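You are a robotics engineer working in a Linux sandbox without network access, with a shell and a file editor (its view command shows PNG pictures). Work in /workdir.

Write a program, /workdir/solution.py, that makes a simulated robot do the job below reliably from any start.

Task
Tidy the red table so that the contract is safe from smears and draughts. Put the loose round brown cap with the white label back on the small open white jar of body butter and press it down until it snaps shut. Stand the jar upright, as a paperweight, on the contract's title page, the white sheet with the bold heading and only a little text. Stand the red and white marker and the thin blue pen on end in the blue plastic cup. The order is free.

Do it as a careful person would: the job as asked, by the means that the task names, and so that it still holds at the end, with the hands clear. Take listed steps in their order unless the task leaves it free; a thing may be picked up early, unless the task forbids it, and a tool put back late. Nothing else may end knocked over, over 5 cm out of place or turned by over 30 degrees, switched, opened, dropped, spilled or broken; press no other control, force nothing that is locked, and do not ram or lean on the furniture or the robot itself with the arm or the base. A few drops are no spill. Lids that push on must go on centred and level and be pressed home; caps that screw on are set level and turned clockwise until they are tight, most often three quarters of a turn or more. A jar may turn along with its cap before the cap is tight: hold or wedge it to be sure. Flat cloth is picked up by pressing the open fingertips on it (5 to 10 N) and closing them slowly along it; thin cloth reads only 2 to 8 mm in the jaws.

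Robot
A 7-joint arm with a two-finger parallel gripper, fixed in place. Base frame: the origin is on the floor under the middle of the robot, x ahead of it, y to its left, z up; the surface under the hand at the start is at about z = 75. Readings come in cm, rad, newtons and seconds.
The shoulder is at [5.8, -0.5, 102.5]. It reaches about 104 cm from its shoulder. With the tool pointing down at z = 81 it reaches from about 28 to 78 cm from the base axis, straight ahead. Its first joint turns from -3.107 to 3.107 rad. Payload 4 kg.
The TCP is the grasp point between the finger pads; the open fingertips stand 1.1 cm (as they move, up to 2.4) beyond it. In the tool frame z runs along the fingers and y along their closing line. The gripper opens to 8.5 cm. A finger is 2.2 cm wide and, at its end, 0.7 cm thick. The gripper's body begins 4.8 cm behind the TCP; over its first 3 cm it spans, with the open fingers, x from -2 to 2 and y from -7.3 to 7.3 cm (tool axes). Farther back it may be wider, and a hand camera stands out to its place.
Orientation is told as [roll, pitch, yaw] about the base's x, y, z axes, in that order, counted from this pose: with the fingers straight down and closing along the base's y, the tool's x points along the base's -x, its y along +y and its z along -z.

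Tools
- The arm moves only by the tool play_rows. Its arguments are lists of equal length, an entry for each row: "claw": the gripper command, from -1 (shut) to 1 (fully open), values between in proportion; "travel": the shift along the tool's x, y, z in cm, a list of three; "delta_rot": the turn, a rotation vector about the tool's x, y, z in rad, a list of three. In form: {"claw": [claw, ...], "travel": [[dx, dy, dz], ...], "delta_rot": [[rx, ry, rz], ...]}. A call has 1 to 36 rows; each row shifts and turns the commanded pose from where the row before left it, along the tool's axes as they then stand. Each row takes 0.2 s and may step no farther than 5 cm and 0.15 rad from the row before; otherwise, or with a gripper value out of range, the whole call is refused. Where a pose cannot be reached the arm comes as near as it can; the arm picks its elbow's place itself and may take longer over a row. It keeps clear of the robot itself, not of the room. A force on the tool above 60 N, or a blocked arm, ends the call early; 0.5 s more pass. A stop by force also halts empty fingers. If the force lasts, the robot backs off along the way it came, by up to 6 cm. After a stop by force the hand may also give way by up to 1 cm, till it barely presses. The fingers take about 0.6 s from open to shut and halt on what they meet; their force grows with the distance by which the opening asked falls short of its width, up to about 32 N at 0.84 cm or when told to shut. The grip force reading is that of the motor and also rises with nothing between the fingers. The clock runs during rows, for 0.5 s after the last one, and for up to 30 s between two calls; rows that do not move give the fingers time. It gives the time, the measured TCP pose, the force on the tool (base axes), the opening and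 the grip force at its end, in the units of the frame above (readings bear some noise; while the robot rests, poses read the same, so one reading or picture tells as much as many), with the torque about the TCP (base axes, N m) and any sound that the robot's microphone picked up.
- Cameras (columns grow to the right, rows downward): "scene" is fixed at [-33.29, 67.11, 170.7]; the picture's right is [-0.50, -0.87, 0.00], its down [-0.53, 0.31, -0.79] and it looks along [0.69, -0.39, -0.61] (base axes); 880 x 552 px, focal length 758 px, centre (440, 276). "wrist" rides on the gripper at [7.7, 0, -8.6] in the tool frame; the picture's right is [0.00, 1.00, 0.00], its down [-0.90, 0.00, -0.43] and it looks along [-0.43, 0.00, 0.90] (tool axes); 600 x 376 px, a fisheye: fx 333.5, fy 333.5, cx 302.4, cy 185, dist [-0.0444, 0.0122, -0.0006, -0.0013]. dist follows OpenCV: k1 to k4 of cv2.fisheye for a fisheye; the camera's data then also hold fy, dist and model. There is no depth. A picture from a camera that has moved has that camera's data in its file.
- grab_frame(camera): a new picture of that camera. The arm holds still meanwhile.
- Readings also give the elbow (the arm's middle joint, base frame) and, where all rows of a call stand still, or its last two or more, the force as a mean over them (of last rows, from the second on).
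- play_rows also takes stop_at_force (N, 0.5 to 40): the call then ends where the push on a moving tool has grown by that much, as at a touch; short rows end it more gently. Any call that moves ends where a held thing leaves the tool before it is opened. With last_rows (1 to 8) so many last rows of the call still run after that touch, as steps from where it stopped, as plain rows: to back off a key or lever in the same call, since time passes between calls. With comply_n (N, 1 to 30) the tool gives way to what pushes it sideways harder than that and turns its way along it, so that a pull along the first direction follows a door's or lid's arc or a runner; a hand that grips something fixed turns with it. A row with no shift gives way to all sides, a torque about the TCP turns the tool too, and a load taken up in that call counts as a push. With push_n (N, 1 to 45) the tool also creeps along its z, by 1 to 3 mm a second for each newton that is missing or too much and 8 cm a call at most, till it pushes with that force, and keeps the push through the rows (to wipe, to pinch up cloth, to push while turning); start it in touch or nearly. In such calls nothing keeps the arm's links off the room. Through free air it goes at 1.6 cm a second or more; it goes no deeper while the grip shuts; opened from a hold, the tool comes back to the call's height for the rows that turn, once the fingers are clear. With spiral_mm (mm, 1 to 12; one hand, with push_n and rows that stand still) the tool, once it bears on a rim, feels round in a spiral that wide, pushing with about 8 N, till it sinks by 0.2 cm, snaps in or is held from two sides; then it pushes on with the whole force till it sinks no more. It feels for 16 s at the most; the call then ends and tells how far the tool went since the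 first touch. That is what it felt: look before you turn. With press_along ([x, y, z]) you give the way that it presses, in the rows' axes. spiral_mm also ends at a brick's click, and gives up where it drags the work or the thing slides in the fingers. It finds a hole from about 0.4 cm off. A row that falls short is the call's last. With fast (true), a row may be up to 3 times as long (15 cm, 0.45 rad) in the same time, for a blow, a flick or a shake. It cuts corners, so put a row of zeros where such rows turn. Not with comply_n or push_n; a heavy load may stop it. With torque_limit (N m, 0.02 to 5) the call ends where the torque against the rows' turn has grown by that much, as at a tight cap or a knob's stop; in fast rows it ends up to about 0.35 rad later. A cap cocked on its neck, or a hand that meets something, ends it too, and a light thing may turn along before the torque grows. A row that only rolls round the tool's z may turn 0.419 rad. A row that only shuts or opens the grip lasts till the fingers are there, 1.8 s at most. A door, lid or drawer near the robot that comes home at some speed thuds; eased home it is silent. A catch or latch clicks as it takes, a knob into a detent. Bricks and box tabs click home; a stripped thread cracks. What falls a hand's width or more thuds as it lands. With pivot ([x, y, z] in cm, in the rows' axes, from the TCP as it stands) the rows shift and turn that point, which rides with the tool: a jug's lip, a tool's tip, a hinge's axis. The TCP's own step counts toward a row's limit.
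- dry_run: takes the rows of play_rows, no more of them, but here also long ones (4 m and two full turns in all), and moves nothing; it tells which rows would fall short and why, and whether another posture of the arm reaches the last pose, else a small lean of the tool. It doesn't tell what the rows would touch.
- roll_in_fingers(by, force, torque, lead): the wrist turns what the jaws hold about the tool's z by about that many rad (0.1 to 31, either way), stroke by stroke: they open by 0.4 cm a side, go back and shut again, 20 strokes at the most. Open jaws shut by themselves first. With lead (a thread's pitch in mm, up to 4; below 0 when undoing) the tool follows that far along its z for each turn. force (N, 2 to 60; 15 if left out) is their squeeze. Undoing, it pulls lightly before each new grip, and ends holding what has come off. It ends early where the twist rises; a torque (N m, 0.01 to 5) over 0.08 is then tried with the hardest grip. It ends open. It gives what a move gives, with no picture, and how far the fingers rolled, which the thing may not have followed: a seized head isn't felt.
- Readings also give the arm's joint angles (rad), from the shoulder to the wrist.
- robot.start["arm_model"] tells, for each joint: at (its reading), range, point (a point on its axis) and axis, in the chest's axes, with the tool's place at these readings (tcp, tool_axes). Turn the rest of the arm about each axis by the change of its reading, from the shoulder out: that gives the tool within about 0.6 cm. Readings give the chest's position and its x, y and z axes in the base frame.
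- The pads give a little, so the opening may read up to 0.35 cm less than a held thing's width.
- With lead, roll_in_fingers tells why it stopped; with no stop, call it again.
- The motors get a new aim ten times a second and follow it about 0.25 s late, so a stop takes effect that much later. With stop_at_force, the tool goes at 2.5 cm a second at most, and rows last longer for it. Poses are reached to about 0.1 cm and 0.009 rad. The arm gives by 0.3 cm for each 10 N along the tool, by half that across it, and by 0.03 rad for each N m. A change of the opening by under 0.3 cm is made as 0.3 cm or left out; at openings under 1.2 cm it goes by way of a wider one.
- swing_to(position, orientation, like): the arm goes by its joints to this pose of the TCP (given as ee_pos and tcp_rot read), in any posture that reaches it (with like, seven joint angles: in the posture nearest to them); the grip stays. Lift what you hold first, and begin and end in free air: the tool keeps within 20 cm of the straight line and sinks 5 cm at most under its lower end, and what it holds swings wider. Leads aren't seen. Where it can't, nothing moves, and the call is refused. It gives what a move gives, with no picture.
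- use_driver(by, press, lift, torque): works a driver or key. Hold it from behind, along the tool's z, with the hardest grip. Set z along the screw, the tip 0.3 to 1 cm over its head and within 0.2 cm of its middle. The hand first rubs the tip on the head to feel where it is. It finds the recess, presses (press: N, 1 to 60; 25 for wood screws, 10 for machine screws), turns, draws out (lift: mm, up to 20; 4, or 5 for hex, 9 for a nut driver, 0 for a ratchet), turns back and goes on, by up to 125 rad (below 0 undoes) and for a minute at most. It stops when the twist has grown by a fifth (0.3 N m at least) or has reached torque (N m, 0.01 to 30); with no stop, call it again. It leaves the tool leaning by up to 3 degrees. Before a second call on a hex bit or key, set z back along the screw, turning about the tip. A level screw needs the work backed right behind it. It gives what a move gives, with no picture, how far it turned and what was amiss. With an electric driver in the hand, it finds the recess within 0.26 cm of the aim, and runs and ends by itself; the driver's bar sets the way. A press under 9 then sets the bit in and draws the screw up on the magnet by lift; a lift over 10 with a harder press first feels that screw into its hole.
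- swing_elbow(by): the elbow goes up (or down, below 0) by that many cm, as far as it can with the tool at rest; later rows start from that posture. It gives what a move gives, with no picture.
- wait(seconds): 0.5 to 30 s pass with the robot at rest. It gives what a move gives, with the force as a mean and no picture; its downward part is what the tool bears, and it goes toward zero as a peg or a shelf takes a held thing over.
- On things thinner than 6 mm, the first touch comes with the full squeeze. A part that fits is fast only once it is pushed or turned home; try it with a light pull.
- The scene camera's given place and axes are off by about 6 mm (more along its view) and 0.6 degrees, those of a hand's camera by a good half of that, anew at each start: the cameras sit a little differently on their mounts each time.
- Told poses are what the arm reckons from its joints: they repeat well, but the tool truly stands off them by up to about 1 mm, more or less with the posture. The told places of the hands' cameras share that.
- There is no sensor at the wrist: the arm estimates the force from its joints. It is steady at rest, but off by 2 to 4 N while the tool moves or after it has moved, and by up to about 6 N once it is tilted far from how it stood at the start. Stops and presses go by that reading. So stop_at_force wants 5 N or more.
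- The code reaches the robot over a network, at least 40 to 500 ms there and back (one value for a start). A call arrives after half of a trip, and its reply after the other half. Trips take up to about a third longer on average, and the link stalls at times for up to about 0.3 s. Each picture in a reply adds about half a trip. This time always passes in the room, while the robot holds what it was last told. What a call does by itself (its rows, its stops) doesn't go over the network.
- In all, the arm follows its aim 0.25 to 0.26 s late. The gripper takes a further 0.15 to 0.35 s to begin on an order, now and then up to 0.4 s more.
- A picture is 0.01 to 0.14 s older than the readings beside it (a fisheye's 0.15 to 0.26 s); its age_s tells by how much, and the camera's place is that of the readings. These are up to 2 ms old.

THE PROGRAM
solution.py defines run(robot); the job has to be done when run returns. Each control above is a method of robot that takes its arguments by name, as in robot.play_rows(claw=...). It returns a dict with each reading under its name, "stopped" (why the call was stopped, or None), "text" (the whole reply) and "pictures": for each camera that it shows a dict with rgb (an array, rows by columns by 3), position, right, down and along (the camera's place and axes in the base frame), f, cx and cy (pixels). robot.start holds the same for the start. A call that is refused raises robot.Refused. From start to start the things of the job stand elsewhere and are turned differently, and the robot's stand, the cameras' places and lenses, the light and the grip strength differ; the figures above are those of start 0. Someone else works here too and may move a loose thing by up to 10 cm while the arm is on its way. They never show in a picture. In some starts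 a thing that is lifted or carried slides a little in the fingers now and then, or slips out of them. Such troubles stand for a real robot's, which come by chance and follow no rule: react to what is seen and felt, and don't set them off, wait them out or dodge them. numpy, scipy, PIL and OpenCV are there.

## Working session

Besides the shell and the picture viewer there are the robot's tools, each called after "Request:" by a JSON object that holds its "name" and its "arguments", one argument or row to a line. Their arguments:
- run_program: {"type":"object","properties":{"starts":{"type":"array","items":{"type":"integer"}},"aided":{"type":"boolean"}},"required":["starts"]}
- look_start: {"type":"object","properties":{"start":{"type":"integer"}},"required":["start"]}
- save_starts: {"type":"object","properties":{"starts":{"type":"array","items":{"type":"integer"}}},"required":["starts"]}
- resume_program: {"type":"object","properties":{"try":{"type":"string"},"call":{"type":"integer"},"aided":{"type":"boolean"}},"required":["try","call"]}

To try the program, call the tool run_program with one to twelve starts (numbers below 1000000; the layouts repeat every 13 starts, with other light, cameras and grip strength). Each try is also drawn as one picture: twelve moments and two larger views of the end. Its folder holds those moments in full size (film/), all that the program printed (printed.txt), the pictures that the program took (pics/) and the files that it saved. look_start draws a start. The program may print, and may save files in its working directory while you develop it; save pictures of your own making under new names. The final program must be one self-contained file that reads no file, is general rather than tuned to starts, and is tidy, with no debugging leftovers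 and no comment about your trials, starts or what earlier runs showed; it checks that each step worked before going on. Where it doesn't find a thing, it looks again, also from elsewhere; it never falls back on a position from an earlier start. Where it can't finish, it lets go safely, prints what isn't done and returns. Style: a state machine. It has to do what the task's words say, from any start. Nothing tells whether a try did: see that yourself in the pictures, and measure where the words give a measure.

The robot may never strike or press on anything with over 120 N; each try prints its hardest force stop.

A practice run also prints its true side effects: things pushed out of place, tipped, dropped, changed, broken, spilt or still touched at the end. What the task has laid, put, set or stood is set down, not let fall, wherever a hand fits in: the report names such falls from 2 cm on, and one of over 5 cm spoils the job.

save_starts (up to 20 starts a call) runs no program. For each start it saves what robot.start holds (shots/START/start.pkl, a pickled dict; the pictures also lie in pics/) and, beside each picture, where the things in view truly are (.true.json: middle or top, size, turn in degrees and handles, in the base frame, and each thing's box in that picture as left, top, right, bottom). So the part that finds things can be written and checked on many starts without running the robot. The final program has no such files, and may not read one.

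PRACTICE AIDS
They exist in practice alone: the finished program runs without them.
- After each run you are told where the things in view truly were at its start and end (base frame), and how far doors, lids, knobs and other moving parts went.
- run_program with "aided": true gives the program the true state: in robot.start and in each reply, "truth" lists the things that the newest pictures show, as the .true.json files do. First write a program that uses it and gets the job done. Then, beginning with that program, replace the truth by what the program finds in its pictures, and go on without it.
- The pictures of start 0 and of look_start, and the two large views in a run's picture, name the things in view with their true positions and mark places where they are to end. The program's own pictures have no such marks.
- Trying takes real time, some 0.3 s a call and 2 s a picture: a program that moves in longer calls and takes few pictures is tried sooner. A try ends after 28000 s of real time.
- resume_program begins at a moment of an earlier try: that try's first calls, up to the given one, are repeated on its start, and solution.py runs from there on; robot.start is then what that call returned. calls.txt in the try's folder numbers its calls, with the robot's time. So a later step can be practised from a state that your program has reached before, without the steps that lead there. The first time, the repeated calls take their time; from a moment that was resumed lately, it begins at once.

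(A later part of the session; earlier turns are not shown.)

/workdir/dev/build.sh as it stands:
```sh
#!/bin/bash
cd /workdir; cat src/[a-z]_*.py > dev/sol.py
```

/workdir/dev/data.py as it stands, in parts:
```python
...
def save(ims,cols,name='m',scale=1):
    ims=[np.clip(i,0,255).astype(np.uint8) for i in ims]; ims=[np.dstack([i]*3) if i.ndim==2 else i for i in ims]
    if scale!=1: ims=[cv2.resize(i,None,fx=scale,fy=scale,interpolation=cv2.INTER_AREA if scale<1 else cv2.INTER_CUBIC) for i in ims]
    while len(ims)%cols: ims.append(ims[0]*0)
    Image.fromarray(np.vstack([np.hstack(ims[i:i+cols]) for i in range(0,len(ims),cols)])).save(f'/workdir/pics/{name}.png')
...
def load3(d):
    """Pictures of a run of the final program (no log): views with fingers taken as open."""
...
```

Request:
{"name": "run_program", "arguments": {
  "starts": [186,187,188,189,190,191,192,193,194,195,196,197]
}}

```text
start 186: the program ran to its end; ended at 603 s after 317 calls; force stops 0; side effects: none; picture: runs/040_start186/film.png
truly, at the start (base frame, cm): body butter jar middle [66.6, 22.7, 77.5], turned 86.0 degrees; title contract sheet middle [60.2, 58.5, 75.1], its own corners [[57.9, 40.5, 75.1], [76.4, 50.3, 75.1], [62.5, 76.5, 75.1], [44.0, 66.7, 75.0]], 100% lying open; marker pen middle [68.3, 10.0, 75.9], turned -76.0 degrees; cup blue top [57.5, 8.6, 75.9], turned -72.0 degrees; pen middle [41.2, -17.2, 75.4], turned -68.0 degrees; mirror middle [45.8, 41.8, 76.1], turned 22.0 degrees; plastic cup middle [57.5, 8.6, 78.8], turned -72.0 degrees; jar cap middle [47.0, 4.0, 75.5], turned 0.0 degrees; middle contract sheet middle [60.6, 58.7, 75.1], its own corners [[57.0, 40.9, 75.1], [76.2, 49.4, 75.1], [64.2, 76.5, 75.0], [45.0, 68.0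, 75.0]], 100% lying open; last contract sheet middle [61.2, 59.0, 75.0], its own corners [[60.5, 40.8, 75.0], [78.1, 52.3, 75.0], [61.9, 77.2, 75.0], [44.3, 65.7, 75.0]], 100% lying open
truly, at the end (base frame, cm): body butter jar middle [61.1, 58.4, 77.5], turned 116.0 degrees; title contract sheet middle [60.2, 58.5, 75.1], its own corners [[57.9, 40.5, 75.1], [76.4, 50.3, 75.1], [62.5, 76.5, 75.1], [44.0, 66.7, 75.0]], 100% lying open; marker pen middle [59.6, 8.8, 82.7], turned -177.0 degrees; cup blue top [57.3, 8.4, 75.9], turned -70.0 degrees; pen middle [56.5, 5.7, 83.6], turned 78.0 degrees; plastic cup middle [57.3, 8.4, 78.8], turned -70.0 degrees; mirror middle [45.8, 41.8, 76.1], turned 22.0 degrees; wrapped toilet roll middle [83.0, 10.0, 79.9], turned -15.0 degrees; plain toilet roll middle [70.0, -14.0, 79.9], turned -150.0 degrees
truly, parts that move: roll wrapper turntable turns from 0 (shut) to 360 (open) degrees: 0 at the start, 0 to 0 on the way, 0 at the end; roll wrapper crank turns from 0 (shut) to 360 (open) degrees: 0 at the start, 0 to 0 on the way, 0 at the end

start 187: the program ran to its end; ended at 533 s after 287 calls; force stops 0; side effects: none; picture: runs/040_start187/film.png
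truly, at the start (base frame, cm): body butter jar middle [59.5, -1.0, 77.5], turned 111.0 degrees; title contract sheet middle [55.2, 53.5, 75.1], its own corners [[52.9, 35.5, 75.1], [71.4, 45.3, 75.1], [57.5, 71.5, 75.1], [39.0, 61.7, 75.0]], 100% lying open; marker pen middle [74.7, -7.6, 75.9], turned 4.0 degrees; pen middle [44.7, -37.0, 75.4], turned -84.0 degrees; plastic cup middle [60.8, 20.0, 78.8], turned 75.0 degrees; jar cap middle [42.0, -1.0, 75.5], turned 0.0 degrees; wrapped toilet roll middle [78.0, 5.0, 79.9], turned -15.0 degrees; plain toilet roll middle [65.0, -19.0, 79.9], turned -150.0 degrees; plain toilet roll middle [77.0, -19.5, 79.9], turned -80.0 degrees; wrapped toilet roll middle [90.0, 7.0, 79.9], turned -65.0 degrees; mirror middle [40.8, 36.8, 76.1], turned 22.0 degrees; wrapped toilet roll middle [90.0, -5.0, 79.9], turned -90.0 degrees; plain toilet roll middle [64.0, -31.0, 79.9], turned 0.0 degrees; wrapped toilet roll middle [90.0, 19.0, 79.9], turned -40.0 degrees; tissue strip middle [82.0, 31.5, 75.0], its own corners [[67.2, 26.1, 75.0], [97.2, 27.1, 75.0], [96.8, 36.9, 75.0], [66.8, 35.9, 75.0]], 100% lying open
truly, at the end (base frame, cm): body butter jar middle [55.8, 53.6, 77.5], turned 156.0 degrees; title contract sheet middle [55.2, 53.5, 75.1], its own corners [[52.9, 35.5, 75.1], [71.4, 45.3, 75.1], [57.5, 71.5, 75.1], [39.0, 61.7, 75.0]], 100% lying open; marker pen middle [61.9, 21.9, 82.6], turned -105.0 degrees; cup blue top [60.8, 19.8, 75.9], turned 78.0 degrees; pen middle [58.6, 18.5, 82.1], turned 14.0 degrees; plastic cup middle [60.8, 19.8, 78.8], turned 78.0 degrees; mirror middle [40.8, 36.8, 76.1], turned 22.0 degrees; jar cap middle [55.8, 53.6, 79.9], turned 45.0 degrees; middle contract sheet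 middle [55.6, 53.7, 75.1], its own corners [[52.0, 35.9, 75.1], [71.2, 44.4, 75.1], [59.1, 71.5, 75.0], [40.0, 63.0, 75.0]], 100% lying open; wrapped toilet roll middle [78.0, 5.0, 79.9], turned -15.0 degrees; tissue strip middle [82.0, 31.5, 75.0], its own corners [[67.2, 26.1, 75.0], [97.2, 27.1, 75.0], [96.8, 36.9, 75.0], [66.8, 35.9, 75.0]], 100% lying open; last contract sheet middle [56.2, 54.0, 75.0], its own corners [[55.5, 35.8, 75.0], [73.1, 47.3, 75.0], [56.9, 72.2, 75.0], [39.3, 60.7, 75.0]], 100% lying open; wrapped toilet roll middle [90.0, 19.0, 79.9], turned -40.0 degrees
truly, parts that move: roll wrapper turntable turns from 0 (shut) to 360 (open) degrees: 0 at the start, 0 to 0 on the way, 0 at the end

start 188: the program ran to its end; ended at 518 s after 286 calls; force stops 0; side effects: none; picture: runs/040_start188/film.png
truly, at the start (base frame, cm): body butter jar middle [52.4, -5.1, 77.5], turned 14.0 degrees; title contract sheet middle [55.2, 53.5, 75.1], its own corners [[52.9, 35.5, 75.1], [71.4, 45.3, 75.1], [57.5, 71.5, 75.1], [39.0, 61.7, 75.0]], 100% lying open; marker pen middle [58.4, 5.1, 75.9], turned -145.0 degrees; cup blue top [71.1, 25.7, 75.9], turned 27.0 degrees; pen middle [50.4, -35.5, 75.4], turned -44.0 degrees; jar cap middle [42.0, -1.0, 75.5], turned 0.0 degrees; wrapped toilet roll middle [78.0, 5.0, 79.9], turned -15.0 degrees; plain toilet roll middle [65.0, -19.0, 79.9], turned -150.0 degrees; plastic cup middle [71.1, 25.7, 78.8], turned 27.0 degrees; plain toilet roll middle [77.0, -19.5, 79.9], turned -80.0 degrees; wrapped toilet roll middle [90.0, 7.0, 79.9], turned -65.0 degrees; mirror middle [40.8, 36.8, 76.1], turned 22.0 degrees; wrapped toilet roll middle [90.0, -5.0, 79.9], turned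 -90.0 degrees; plain toilet roll middle [64.0, -31.0, 79.9], turned 0.0 degrees; wrapped toilet roll middle [90.0, 19.0, 79.9], turned -40.0 degrees
truly, at the end (base frame, cm): body butter jar middle [55.9, 53.5, 77.5], turned 90.0 degrees; title contract sheet middle [55.2, 53.5, 75.1], its own corners [[52.9, 35.5, 75.1], [71.4, 45.3, 75.1], [57.5, 71.5, 75.1], [39.0, 61.7, 75.0]], 100% lying open; marker pen middle [73.5, 25.1, 82.7], turned 165.0 degrees; cup blue top [71.2, 25.6, 75.9], turned 30.0 degrees; pen middle [71.6, 27.9, 82.2], turned -107.0 degrees; plastic cup middle [71.2, 25.6, 78.8], turned 30.0 degrees; tissue strip middle [82.0, 31.5, 75.0], its own corners [[67.2, 26.1, 75.0], [97.2, 27.1, 75.0], [96.8, 36.9, 75.0], [66.8, 35.9, 75.0]], 100% lying open; jar cap middle [55.9, 53.5, 79.9], turned 77.0 degrees; wrapped toilet roll middle [90.0, 19.0, 79.9], turned -40.0 degrees; middle contract sheet middle [55.6, 53.7, 75.1], its own corners [[52.0, 35.9, 75.1], [71.2, 44.4, 75.1], [59.2, 71.5, 75.0], [40.0, 63.0, 75.0]], 100% lying open; last contract sheet middle [56.2, 54.0, 75.0], its own corners [[55.5, 35.8, 75.0], [73.1, 47.3, 75.0], [56.9, 72.2, 75.0], [39.3, 60.7, 75.0]], 100% lying open; mirror middle [40.8, 36.8, 76.1], turned 22.0 degrees; wrapped toilet roll middle [78.0, 5.0, 79.9], turned -15.0 degrees; wrapped toilet roll middle [90.0, 7.0, 79.9], turned -65.0 degrees
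truly, parts that move: roll wrapper turntable turns from 0 (shut) to 360 (open) degrees: 0 at the start, 0 to 0 on the way, 0 at the end; roll wrapper crank turns from 0 (shut) to 360 (open) degrees: 0 at the start, 0 to 0 on the way, 0 at the end

start 189: the program ran to its end; ended at 584 s after 287 calls; force stops 0; side effects: none; picture: runs/040_start189/film.png
truly, at the start (base frame, cm): body butter jar middle [49.9, 6.2, 77.5], turned -132.0 degrees; title contract sheet middle [55.2, 48.5, 75.1], its own corners [[52.9, 30.5, 75.1], [71.4, 40.3, 75.1], [57.5, 66.5, 75.1], [39.0, 56.7, 75.0]], 100% lying open; marker pen middle [62.9, -6.8, 75.9], turned 54.0 degrees; cup blue top [76.3, 19.2, 75.9], turned -49.0 degrees; pen middle [34.9, -28.7, 75.4], turned 18.0 degrees; mirror middle [40.8, 31.8, 76.1], turned 22.0 degrees; jar cap middle [42.0, -6.0, 75.5], turned 0.0 degrees; plastic cup middle [76.3, 19.2, 78.8], turned -49.0 degrees; middle contract sheet middle [55.6, 48.7, 75.1], its own corners [[52.0, 30.9, 75.1], [71.2, 39.4, 75.1], [59.2, 66.5, 75.0], [40.0, 58.0, 75.0]], 100% lying open; last contract sheet middle [56.2, 49.0, 75.0], its own corners [[55.5, 30.8, 75.0], [73.1, 42.3, 75.0], [56.9, 67.2, 75.0], [39.3, 55.7, 75.0]], 100% lying open
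truly, at the end (base frame, cm): body butter jar middle [55.3, 48.0, 77.5], turned -148.0 degrees; title contract sheet middle [55.2, 48.5, 75.1], its own corners [[52.9, 30.5, 75.1], [71.4, 40.3, 75.1], [57.5, 66.5, 75.1], [39.0, 56.7, 75.0]], 100% lying open; marker pen middle [77.5, 20.6, 81.8], turned -111.0 degrees; cup blue top [76.3, 19.1, 75.9], turned -48.0 degrees; pen middle [76.7, 21.6, 82.1], turned -115.0 degrees; plastic cup middle [76.3, 19.1, 78.8], turned -48.0 degrees; tissue strip middle [82.0, 26.5, 75.0], its own corners [[67.2, 21.1, 75.0], [97.2, 22.1, 75.0], [96.8, 31.9, 75.0], [66.8, 30.9, 75.0]], 100% lying open; wrapped toilet roll middle [90.0, 14.0, 79.9], turned -40.0 degrees; wrapped toilet roll middle [78.0, 0.0, 79.9], turned -15.0 degrees; jar cap middle [55.3, 48.0, 79.9], turned 13.0 degrees; wrapped toilet roll middle [90.0, 2.0, 79.9], turned -65.0 degrees; last contract sheet middle [56.2, 49.0, 75.0], its own corners [[55.5, 30.8, 75.0], [73.1, 42.3, 75.0], [56.9, 67.2, 75.0], [39.3, 55.7, 75.0]], 100% lying open; middle contract sheet middle [55.6, 48.7, 75.1], its own corners [[52.0, 30.9, 75.1], [71.2, 39.4, 75.1], [59.2, 66.5, 75.0], [40.0, 58.0, 75.0]], 100% lying open; mirror middle [40.8, 31.8, 76.1], turned 22.0 degrees
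truly, parts that move: roll wrapper turntable turns from 0 (shut) to 360 (open) degrees: 0 at the start, 0 to 0 on the way, 0 at the end

start 190: the program ran to its end; ended at 552 s after 289 calls; force stops 0; side effects: none; picture: runs/040_start190/film.png
truly, at the start (base frame, cm): body butter jar middle [56.7, 17.9, 77.5], turned -70.0 degrees; title contract sheet middle [60.2, 53.5, 75.1], its own corners [[57.9, 35.5, 75.1], [76.4, 45.3, 75.1], [62.5, 71.5, 75.1], [44.0, 61.7, 75.0]], 100% lying open; marker pen middle [62.4, 4.9, 75.9], turned -18.0 degrees; cup blue top [69.8, 30.9, 75.9], turned 99.0 degrees; pen middle [47.8, -38.3, 75.4], turned -41.0 degrees; jar cap middle [47.0, -1.0, 75.5], turned 0.0 degrees; plain toilet roll middle [70.0, -19.0, 79.9], turned -150.0 degrees; wrapped toilet roll middle [83.0, 5.0, 79.9], turned -15.0 degrees; plain toilet roll middle [69.0, -31.0, 79.9], turned 0.0 degrees; plain toilet roll middle [82.0, -19.5, 79.9], turned -80.0 degrees; plastic cup middle [69.8, 30.9, 78.8], turned 99.0 degrees; plain toilet roll middle [81.0, -32.0, 79.9], turned 70.0 degrees
truly, at the end (base frame, cm): body butter jar middle [59.9, 52.9, 77.5], turned -40.0 degrees; title contract sheet middle [60.2, 53.5, 75.1], its own corners [[57.9, 35.5, 75.1], [76.4, 45.3, 75.1], [62.5, 71.5, 75.1], [44.0, 61.7, 75.0]], 100% lying open; marker pen middle [72.0, 30.5, 82.7], turned 163.0 degrees; cup blue top [69.8, 30.9, 75.9], turned 99.0 degrees; pen middle [69.8, 33.9, 83.6], turned -93.0 degrees; plastic cup middle [69.8, 30.9, 78.8], turned 99.0 degrees; jar cap middle [59.9, 52.9, 79.9], turned 46.0 degrees; mirror middle [45.8, 36.8, 76.1], turned 22.0 degrees; middle contract sheet middle [60.6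, 53.7, 75.1], its own corners [[57.0, 35.9, 75.1], [76.2, 44.4, 75.1], [64.2, 71.5, 75.0], [45.0, 63.0, 75.0]], 100% lying open; last contract sheet middle [61.2, 54.0, 75.0], its own corners [[60.5, 35.8, 75.0], [78.1, 47.3, 75.0], [61.9, 72.2, 75.0], [44.3, 60.7, 75.0]], 100% lying open; tissue strip middle [87.0, 31.5, 75.0], its own corners [[72.2, 26.1, 75.0], [102.2, 27.1, 75.0], [101.8, 36.9, 75.0], [71.8, 35.9, 75.0]], 100% lying open; wrapped toilet roll middle [95.0, 19.0, 79.9], turned -40.0 degrees; wrapped toilet roll middle [83.0, 5.0, 79.9], turned -15.0 degrees
truly, parts that move: roll wrapper turntable turns from 0 (shut) to 360 (open) degrees: 0 at the start, 0 to 0 on the way, 0 at the end

start 191: the program ran to its end; ended at 992 s after 477 calls; force stops 0; side effects: none; picture: runs/040_start191/film.png
truly, at the start (base frame, cm): body butter jar middle [49.1, 13.5, 77.5], turned -35.0 degrees; title contract sheet middle [60.2, 53.5, 75.1], its own corners [[57.9, 35.5, 75.1], [76.4, 45.3, 75.1], [62.5, 71.5, 75.1], [44.0, 61.7, 75.0]], 100% lying open; marker pen middle [70.5, -1.3, 75.9], turned -110.0 degrees; cup blue top [67.7, 15.5, 75.9], turned -12.0 degrees; pen middle [60.0, -37.8, 75.4], turned -102.0 degrees; jar cap middle [47.0, -1.0, 75.5], turned 0.0 degrees; plastic cup middle [67.7, 15.5, 78.8], turned -12.0 degrees; plain toilet roll middle [70.0, -19.0, 79.9], turned -150.0 degrees; wrapped toilet roll middle [83.0, 5.0, 79.9], turned -15.0 degrees; plain toilet roll middle [82.0, -19.5, 79.9], turned -80.0 degrees; plain toilet roll middle [69.0, -31.0, 79.9], turned 0.0 degrees; mirror middle [45.8, 36.8, 76.1], turned 22.0 degrees
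truly, at the end (base frame, cm): body butter jar middle [60.8, 53.9, 77.5], turned -50.0 degrees; title contract sheet middle [60.2, 53.5, 75.1], its own corners [[57.9, 35.5, 75.1], [76.4, 45.3, 75.1], [62.5, 71.5, 75.1], [44.0, 61.7, 75.0]], 100% lying open; marker pen middle [66.4, 14.2, 81.8], turned 42.0 degrees; cup blue top [67.6, 15.5, 75.9], turned -10.0 degrees; pen middle [69.0, 17.9, 82.5], turned -151.0 degrees; plastic cup middle [67.6, 15.5, 78.8], turned -10.0 degrees; mirror middle [45.8, 36.8, 76.1], turned 22.0 degrees; wrapped toilet roll middle [83.0, 5.0, 79.9], turned -15.0 degrees; tissue strip middle [87.0, 31.5, 75.0], its own corners [[72.2, 26.1, 75.0], [102.2, 27.1, 75.0], [101.8, 36.9, 75.0], [71.8, 35.9, 75.0]], 100% lying open; jar cap middle [60.8, 53.9, 79.9], turned 0.0 degrees; wrapped toilet roll middle [95.0, 19.0, 79.9], turned -40.0 degrees; middle contract sheet middle [60.6, 53.7, 75.1], its own corners [[57.0, 35.9, 75.1], [76.2, 44.4, 75.1], [64.2, 71.5, 75.0], [45.0, 63.0, 75.0]], 100% lying open; last contract sheet middle [61.2, 54.0, 75.0], its own corners [[60.5, 35.8, 75.0], [78.1, 47.3, 75.0], [61.9, 72.2, 75.0], [44.3, 60.7, 75.0]], 100% lying open; wrapped toilet roll middle [95.0, 7.0, 79.9], turned -65.0 degrees
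truly, parts that move: roll wrapper turntable turns from 0 (shut) to 360 (open) degrees: 0 at the start, 0 to 0 on the way, 0 at the end; roll wrapper crank turns from 0 (shut) to 360 (open) degrees: 0 at the start, 0 to 0 on the way, 0 at the end

start 192: the program ran to its end; ended at 719 s after 344 calls; force stops 0; side effects: none; picture: runs/040_start192/film.png
truly, at the start (base frame, cm): body butter jar middle [34.8, 22.4, 77.5], turned -60.0 degrees; title contract sheet middle [55.2, 58.5, 75.1], its own corners [[52.9, 40.5, 75.1], [71.4, 50.3, 75.1], [57.5, 76.5, 75.1], [39.0, 66.7, 75.0]], 100% lying open; marker pen middle [61.5, 10.3, 75.9], turned 167.0 degrees; pen middle [45.8, -31.5, 75.4], turned -113.0 degrees; jar cap middle [42.0, 4.0, 75.5], turned 0.0 degrees; plastic cup middle [55.8, 19.5, 78.8], turned 155.0 degrees; plain toilet roll middle [65.0, -14.0, 79.9], turned -150.0 degrees; wrapped toilet roll middle [78.0, 10.0, 79.9], turned -15.0 degrees; plain toilet roll middle [77.0, -14.5, 79.9], turned -80.0 degrees; plain toilet roll middle [64.0, -26.0, 79.9], turned 0.0 degrees; wrapped toilet roll middle [90.0, 0.0, 79.9], turned -90.0 degrees; wrapped toilet roll middle [90.0, 12.0, 79.9], turned -65.0 degrees; plain toilet roll middle [76.0, -27.0, 79.9], turned 70.0 degrees; plain toilet roll middle [90.0, -14.0, 79.9], turned -10.0 degrees
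truly, at the end (base frame, cm): body butter jar middle [55.7, 59.2, 77.5], turned 31.0 degrees; title contract sheet middle [55.2, 58.5, 75.1], its own corners [[52.9, 40.5, 75.1], [71.4, 50.3, 75.1], [57.5, 76.5, 75.1], [39.0, 66.7, 75.0]], 100% lying open; marker pen middle [56.6, 17.3, 82.7], turned 109.0 degrees; cup blue top [55.8, 19.5, 75.9], turned 155.0 degrees; pen middle [58.4, 21.0, 83.5], turned -152.0 degrees; plastic cup middle [55.8, 19.5, 78.8], turned 155.0 degrees; mirror middle [40.8, 41.8, 76.1], turned 22.0 degrees; wrapped toilet roll middle [78.0, 10.0, 79.9], turned -15.0 degrees; jar cap middle [55.7, 59.2, 79.9], turned -179.0 degrees; middle contract sheet middle [55.6, 58.7, 75.1], its own corners [[52.1, 40.9, 75.1], [71.2, 49.4, 75.1], [59.2, 76.5, 75.0], [40.0, 68.0, 75.0]], 100% lying open; last contract sheet middle [56.2, 59.0, 75.0], its own corners [[55.5, 40.8, 75.0], [73.1, 52.3, 75.0], [56.9, 77.2, 75.0], [39.3, 65.7, 75.0]], 100% lying open; tissue strip middle [82.0, 36.5, 75.0], its own corners [[67.2, 31.1, 75.0], [97.2, 32.1, 75.0], [96.8, 41.9, 75.0], [66.8, 40.9, 75.0]], 100% lying open
truly, parts that move: roll wrapper turntable turns from 0 (shut) to 360 (open) degrees: 0 at the start, 0 to 0 on the way, 0 at the end; roll wrapper crank turns from 0 (shut) to 360 (open) degrees: 0 at the start, 0 to 0 on the way, 0 at the end

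start 193: the program ran to its end; ended at 622 s after 365 calls; force stops 0; side effects: none; picture: runs/040_start193/film.png
truly, at the start (base frame, cm): body butter jar middle [68.9, 14.6, 77.5], turned -45.0 degrees; title contract sheet middle [65.2, 53.5, 75.1], its own corners [[62.9, 35.5, 75.1], [81.4, 45.3, 75.1], [67.5, 71.5, 75.1], [49.0, 61.7, 75.0]], 100% lying open; marker pen middle [80.3, -8.3, 75.9], turned 7.0 degrees; cup blue top [85.5, 24.3, 75.9], turned -130.0 degrees; pen middle [51.3, -32.7, 75.4], turned -83.0 degrees; mirror middle [50.8, 36.8, 76.1], turned 22.0 degrees; jar cap middle [52.0, -1.0, 75.5], turned 0.0 degrees; middle contract sheet middle [65.6, 53.7, 75.1], its own corners [[62.0, 35.9, 75.1], [81.2, 44.4, 75.1], [69.2, 71.5, 75.0], [50.0, 63.0, 75.0]], 100% lying open; last contract sheet middle [66.2, 54.0, 75.0], its own corners [[65.5, 35.8, 75.0], [83.1, 47.3, 75.0], [66.9, 72.2, 75.0], [49.3, 60.7, 75.0]], 100% lying open
truly, at the end (base frame, cm): body butter jar middle [65.4, 53.0, 77.5], turned -15.0 degrees; title contract sheet middle [65.2, 53.5, 75.1], its own corners [[62.9, 35.5, 75.1], [81.4, 45.3, 75.1], [67.5, 71.5, 75.1], [49.0, 61.7, 75.0]], 100% lying open; marker pen middle [87.3, 22.7, 82.7], turned 146.0 degrees; cup blue top [85.5, 24.2, 75.9], turned -129.0 degrees; pen middle [87.0, 26.0, 82.1], turned -131.0 degrees; plastic cup middle [85.5, 24.2, 78.8], turned -129.0 degrees; tissue strip middle [92.0, 31.5, 75.0], its own corners [[77.2, 26.1, 75.0], [107.2, 27.1, 75.0], [106.8, 36.9, 75.0], [76.8, 35.9, 75.0]], 100% lying open; wrapped toilet roll middle [100.0, 19.0, 79.9], turned -40.0 degrees; wrapped toilet roll middle [88.0, 5.0, 79.9], turned -15.0 degrees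; jar cap middle [65.4, 53.0, 79.9], turned 45.0 degrees; wrapped toilet roll middle [100.0, 7.0, 79.9], turned -65.0 degrees; middle contract sheet middle [65.6, 53.7, 75.1], its own corners [[62.0, 35.9, 75.1], [81.2, 44.4, 75.1], [69.2, 71.5, 75.0], [50.0, 63.0, 75.0]], 100% lying open; last contract sheet middle [66.2, 54.0, 75.0], its own corners [[65.5, 35.8, 75.0], [83.1, 47.3, 75.0], [66.9, 72.2, 75.0], [49.3, 60.7, 75.0]], 100% lying open; mirror middle [50.8, 36.8, 76.1], turned 22.0 degrees
truly, parts that move: roll wrapper turntable turns from 0 (shut) to 360 (open) degrees: 0 at the start, 0 to 0 on the way, 0 at the end

start 194: the program ran to its end; ended at 577 s after 342 calls; force stops 0; side effects: none; picture: runs/040_start194/film.png
truly, at the start (base frame, cm): body butter jar middle [32.0, 3.0, 77.5], turned -6.0 degrees; title contract sheet middle [55.2, 53.5, 75.1], its own corners [[52.9, 35.5, 75.1], [71.4, 45.3, 75.1], [57.5, 71.5, 75.1], [39.0, 61.7, 75.0]], 100% lying open; marker pen middle [60.2, 0.4, 75.9], turned 97.0 degrees; cup blue top [58.2, 26.4, 75.9], turned 129.0 degrees; pen middle [35.7, -19.3, 75.4], turned -90.0 degrees; plain toilet roll middle [65.0, -19.0, 79.9], turned -150.0 degrees; plain toilet roll middle [64.0, -31.0, 79.9], turned 0.0 degrees; jar cap middle [42.0, -1.0, 75.5], turned 0.0 degrees; plain toilet roll middle [77.0, -19.5, 79.9], turned -80.0 degrees; plain toilet roll middle [76.0, -32.0, 79.9], turned 70.0 degrees; wrapped toilet roll middle [78.0, 5.0, 79.9], turned -15.0 degrees
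truly, at the end (base frame, cm): body butter jar middle [55.2, 53.0, 77.5], turned 158.0 degrees; title contract sheet middle [55.2, 53.5, 75.1], its own corners [[52.9, 35.5, 75.1], [71.4, 45.3, 75.1], [57.5, 71.5, 75.1], [39.0, 61.7, 75.0]], 100% lying open; marker pen middle [60.2, 27.4, 82.7], turned -158.0 degrees; cup blue top [58.1, 26.5, 75.9], turned 128.0 degrees; pen middle [56.7, 29.1, 83.6], turned -62.0 degrees; plastic cup middle [58.1, 26.5, 78.8], turned 128.0 degrees; mirror middle [40.8, 36.8, 76.1], turned 22.0 degrees; jar cap middle [55.2, 53.0, 79.9], turned -120.0 degrees; middle contract sheet middle [55.6, 53.7, 75.1], its own corners [[52.0, 35.9, 75.1], [71.2, 44.4, 75.1], [59.2, 71.5, 75.0], [40.0, 63.0, 75.0]], 100% lying open; last contract sheet middle [56.2, 54.0, 75.0], its own corners [[55.5, 35.8, 75.0], [73.1, 47.3, 75.0], [56.9, 72.2, 75.0], [39.3, 60.7, 75.0]], 100% lying open; tissue strip middle [82.0, 31.5, 75.0], its own corners [[67.2, 26.1, 75.0], [97.2, 27.1, 75.0], [96.8, 36.9, 75.0], [66.8, 35.9, 75.0]], 100% lying open; wrapped toilet roll middle [78.0, 5.0, 79.9], turned -15.0 degrees
truly, parts that move: roll wrapper turntable turns from 0 (shut) to 360 (open) degrees: 0 at the start, 0 to 0 on the way, 0 at the end; roll wrapper crank turns from 0 (shut) to 360 (open) degrees: 0 at the start, 0 to 0 on the way, 0 at the end

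start 195: the program ran to its end; ended at 601 s after 339 calls; force stops 0; side effects: none; picture: runs/040_start195/film.png
truly, at the start (base frame, cm): body butter jar middle [51.4, 16.7, 77.5], turned 169.0 degrees; title contract sheet middle [60.2, 53.5, 75.1], its own corners [[57.9, 35.5, 75.1], [76.4, 45.3, 75.1], [62.5, 71.5, 75.1], [44.0, 61.7, 75.0]], 100% lying open; marker pen middle [65.0, -2.8, 75.9], turned -74.0 degrees; cup blue top [67.1, 12.2, 75.9], turned -47.0 degrees; pen middle [55.5, -7.9, 75.4], turned 101.0 degrees; jar cap middle [47.0, -1.0, 75.5], turned 0.0 degrees; plastic cup middle [67.1, 12.2, 78.8], turned -47.0 degrees; plain toilet roll middle [70.0, -19.0, 79.9], turned -150.0 degrees; wrapped toilet roll middle [83.0, 5.0, 79.9], turned -15.0 degrees
truly, at the end (base frame, cm): body butter jar middle [61.0, 53.5, 77.5], turned -177.0 degrees; title contract sheet middle [60.2, 53.5, 75.1], its own corners [[57.9, 35.5, 75.1], [76.4, 45.3, 75.1], [62.5, 71.5, 75.1], [44.0, 61.7, 75.0]], 100% lying open; marker pen middle [69.1, 13.5, 82.6], turned -148.0 degrees; cup blue top [67.0, 12.1, 75.9], turned -46.0 degrees; pen middle [68.0, 9.3, 83.6], turned 109.0 degrees; plastic cup middle [67.0, 12.1, 78.8], turned -46.0 degrees; wrapped toilet roll middle [83.0, 5.0, 79.9], turned -15.0 degrees; mirror middle [45.8, 36.8, 76.1], turned 22.0 degrees; tissue strip middle [87.0, 31.5, 75.0], its own corners [[72.2, 26.1, 75.0], [102.2, 27.1, 75.0], [101.8, 36.9, 75.0], [71.8, 35.9, 75.0]], 100% lying open; wrapped toilet roll middle [95.0, 19.0, 79.9], turned -40.0 degrees; jar cap middle [61.0, 53.5, 79.9], turned 30.0 degrees; wrapped toilet roll middle [95.0, 7.0, 79.9], turned -65.0 degrees; middle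 contract sheet middle [60.6, 53.7, 75.1], its own corners [[57.0, 35.9, 75.1], [76.2, 44.4, 75.1], [64.2, 71.5, 75.0], [45.0, 63.0, 75.0]], 100% lying open; last contract sheet middle [61.2, 54.0, 75.0], its own corners [[60.5, 35.8, 75.0], [78.1, 47.3, 75.0], [61.9, 72.2, 75.0], [44.3, 60.7, 75.0]], 100% lying open; plain toilet roll middle [70.0, -19.0, 79.9], turned -150.0 degrees
truly, parts that move: roll wrapper turntable turns from 0 (shut) to 360 (open) degrees: 0 at the start, 0 to 0 on the way, 0 at the end
STAND_PEN: the thing slipped out of the fingers

start 196: the program ran to its end; ended at 638 s after 345 calls; force stops 0; side effects: none; picture: runs/040_start196/film.png
truly, at the start (base frame, cm): body butter jar middle [70.0, 19.7, 77.5], turned -165.0 degrees; title contract sheet middle [65.2, 53.5, 75.1], its own corners [[62.9, 35.5, 75.1], [81.4, 45.3, 75.1], [67.5, 71.5, 75.1], [49.0, 61.7, 75.0]], 100% lying open; marker pen middle [72.4, -2.0, 75.9], turned 81.0 degrees; cup blue top [61.7, -0.7, 75.9], turned 6.0 degrees; pen middle [58.8, -12.8, 75.4], turned 14.0 degrees; jar cap middle [52.0, -1.0, 75.5], turned 0.0 degrees; plastic cup middle [61.7, -0.7, 78.8], turned 6.0 degrees; mirror middle [50.8, 36.8, 76.1], turned 22.0 degrees
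truly, at the end (base frame, cm): body butter jar middle [65.7, 53.3, 77.5], turned -121.0 degrees; title contract sheet middle [65.2, 53.5, 75.1], its own corners [[62.9, 35.5, 75.1], [81.4, 45.3, 75.1], [67.5, 71.5, 75.1], [49.0, 61.7, 75.0]], 100% lying open; marker pen middle [64.1, -0.4, 82.6], turned 179.0 degrees; cup blue top [61.7, -0.8, 75.9], turned 7.0 degrees; pen middle [61.5, -3.7, 83.6], turned 94.0 degrees; plastic cup middle [61.7, -0.8, 78.8], turned 7.0 degrees; wrapped toilet roll middle [88.0, 5.0, 79.9], turned -15.0 degrees; plain toilet roll middle [75.0, -19.0, 79.9], turned -150.0 degrees; mirror middle [50.8, 36.8, 76.1], turned 22.0 degrees; plain toilet roll middle [87.0, -19.5, 79.9], turned -80.0 degrees
truly, parts that move: roll wrapper turntable turns from 0 (shut) to 360 (open) degrees: 0 at the start, 0 to 0 on the way, 0 at the end

start 197: the program ran to its end; ended at 573 s after 344 calls; force stops 0; side effects: none; picture: runs/040_start197/film.png
truly, at the start (base frame, cm): body butter jar middle [58.8, 6.7, 77.5], turned -154.0 degrees; title contract sheet middle [65.2, 48.5, 75.1], its own corners [[62.9, 30.5, 75.1], [81.4, 40.3, 75.1], [67.5, 66.5, 75.1], [49.0, 56.7, 75.0]], 100% lying open; marker pen middle [75.6, -6.0, 75.9], turned -99.0 degrees; cup blue top [82.1, 17.4, 75.9], turned -6.0 degrees; pen middle [56.0, -41.5, 75.4], turned 37.0 degrees; jar cap middle [52.0, -6.0, 75.5], turned 0.0 degrees; mirror middle [50.8, 31.8, 76.1], turned 22.0 degrees
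truly, at the end (base frame, cm): body butter jar middle [66.7, 48.8, 77.5], turned -110.0 degrees; title contract sheet middle [65.2, 48.5, 75.1], its own corners [[62.9, 30.5, 75.1], [81.4, 40.3, 75.1], [67.5, 66.5, 75.1], [49.0, 56.7, 75.0]], 100% lying open; marker pen middle [82.9, 16.0, 82.6], turned -17.0 degrees; cup blue top [82.0, 17.3, 75.9], turned -5.0 degrees; pen middle [81.2, 20.1, 83.6], turned -77.0 degrees; plastic cup middle [82.0, 17.3, 78.8], turned -5.0 degrees; tissue strip middle [92.0, 26.5, 75.0], its own corners [[77.2, 21.1, 75.0], [107.2, 22.1, 75.0], [106.8, 31.9, 75.0], [76.8, 30.9, 75.0]], 100% lying open; wrapped toilet roll middle [100.0, 14.0, 79.9], turned -40.0 degrees; jar cap middle [66.7, 48.8, 79.9], turned 59.0 degrees; wrapped toilet roll middle [88.0, 0.0, 79.9], turned -15.0 degrees; mirror middle [50.8, 31.8, 76.1], turned 22.0 degrees; middle contract sheet middle [65.6, 48.7, 75.1], its own corners [[62.0, 30.9, 75.1], [81.2, 39.4, 75.1], [69.2, 66.5, 75.0], [50.0, 58.0, 75.0]], 100% lying open; last contract sheet middle [66.2, 49.0, 75.0], its own corners [[65.5, 30.8, 75.1], [83.1, 42.3, 75.0], [66.9, 67.2, 75.0], [49.3, 55.7, 75.0]], 100% lying open; wrapped toilet roll middle [100.0, 2.0, 79.9], turned -65.0 degrees
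truly, parts that move: roll wrapper turntable turns from 0 (shut) to 360 (open) degrees: 0 at the start, 0 to 0 on the way, 0 at the end; roll wrapper crank turns from 0 (shut) to 360 (open) degrees: 0 at the start, 0 to 0 on the way, 0 at the end
```

```bash
cd /workdir/dev; python3 - <<'EOF'
from data import *
ims=[]
for s in range(186,198):
    P=load3(f'040_start{s}')
    a=P[-6][1]['rgb'][20:300,60:440].copy()      # last survey, over the page
    b=P[-3][1]['rgb'][40:320,160:440].copy()     # into the cup
    im=np.hstack([a,b]); cv2.putText(im,str(s),(5,30),0,1,(255,255,0),2); ims.append(im)
save(ims,3,scale=0.66)
EOF
cmp ../solution.py final_v4.py && echo same
```

```text
same
```

View /workdir/pics/m.png

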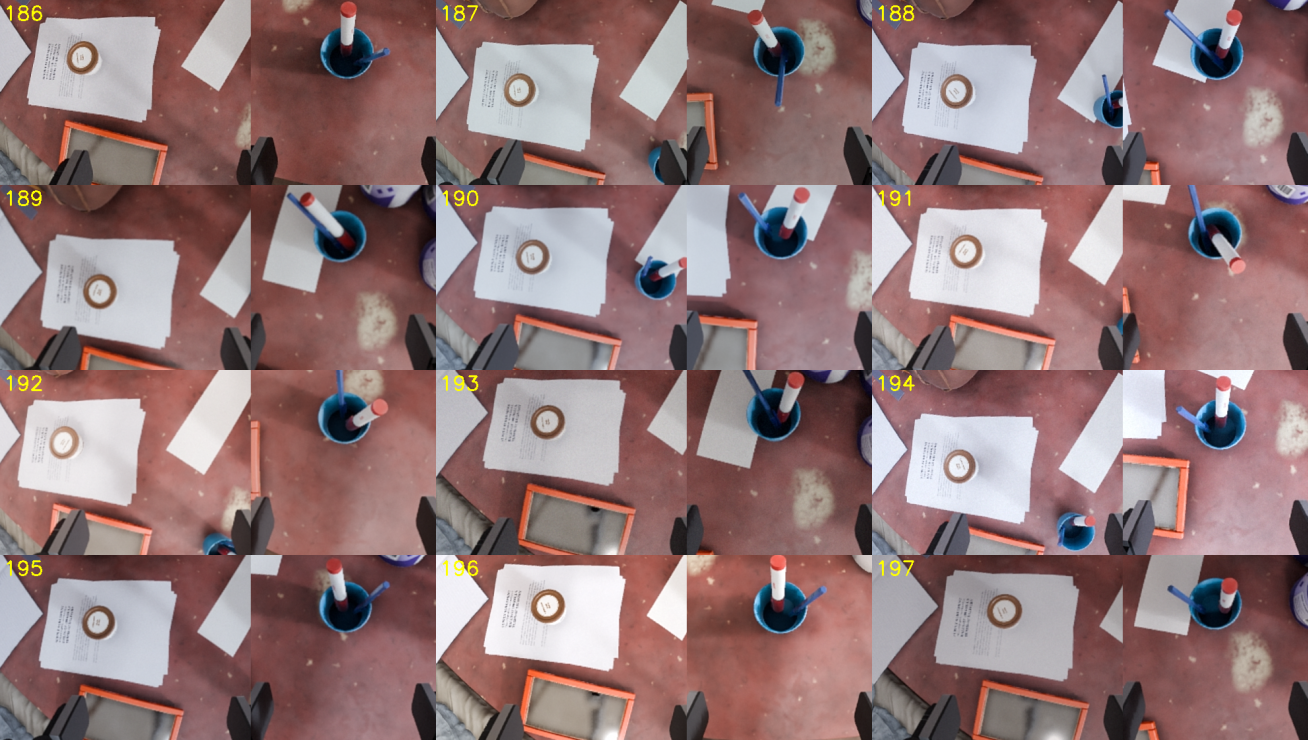

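```bash
cd /workdir; cmp solution.py runs/040_start197/solution.py && echo "identical to the tested file"; grep -n -i "truth\|pickle\|open(\|trace\|debug\|trial\|layout\|start [0-9]" solution.py; grep -n "print(" solution.py; python3 -m pyflakes solution.py; wc -l solution.py; cat runs/040_start*/printed.txt
```

```text
identical to the tested file
1175:                print(f"{state.name}: {trouble}")
1548:            print("Not done:", GOALS[goal])
1553 solution.py
STAND_PEN: the thing slipped out of the fingers
python3.13: No module named pyflakes
```

```bash
cd /workdir && cmp solution.py dev/final_v4.py && echo identical && python3 -m py_compile solution.py && echo compiles && wc -l solution.py && grep -nE "open\(|pickle|truth|imread|imwrite|np\.load|\.save\(" solution.py; ls runs | tail -3; ls runs/040 | head -20
```

```text
identical
compiles
1553 solution.py
040_start195
040_start196
040_start197ls: cannot access 'runs/040': No such file or directory
```

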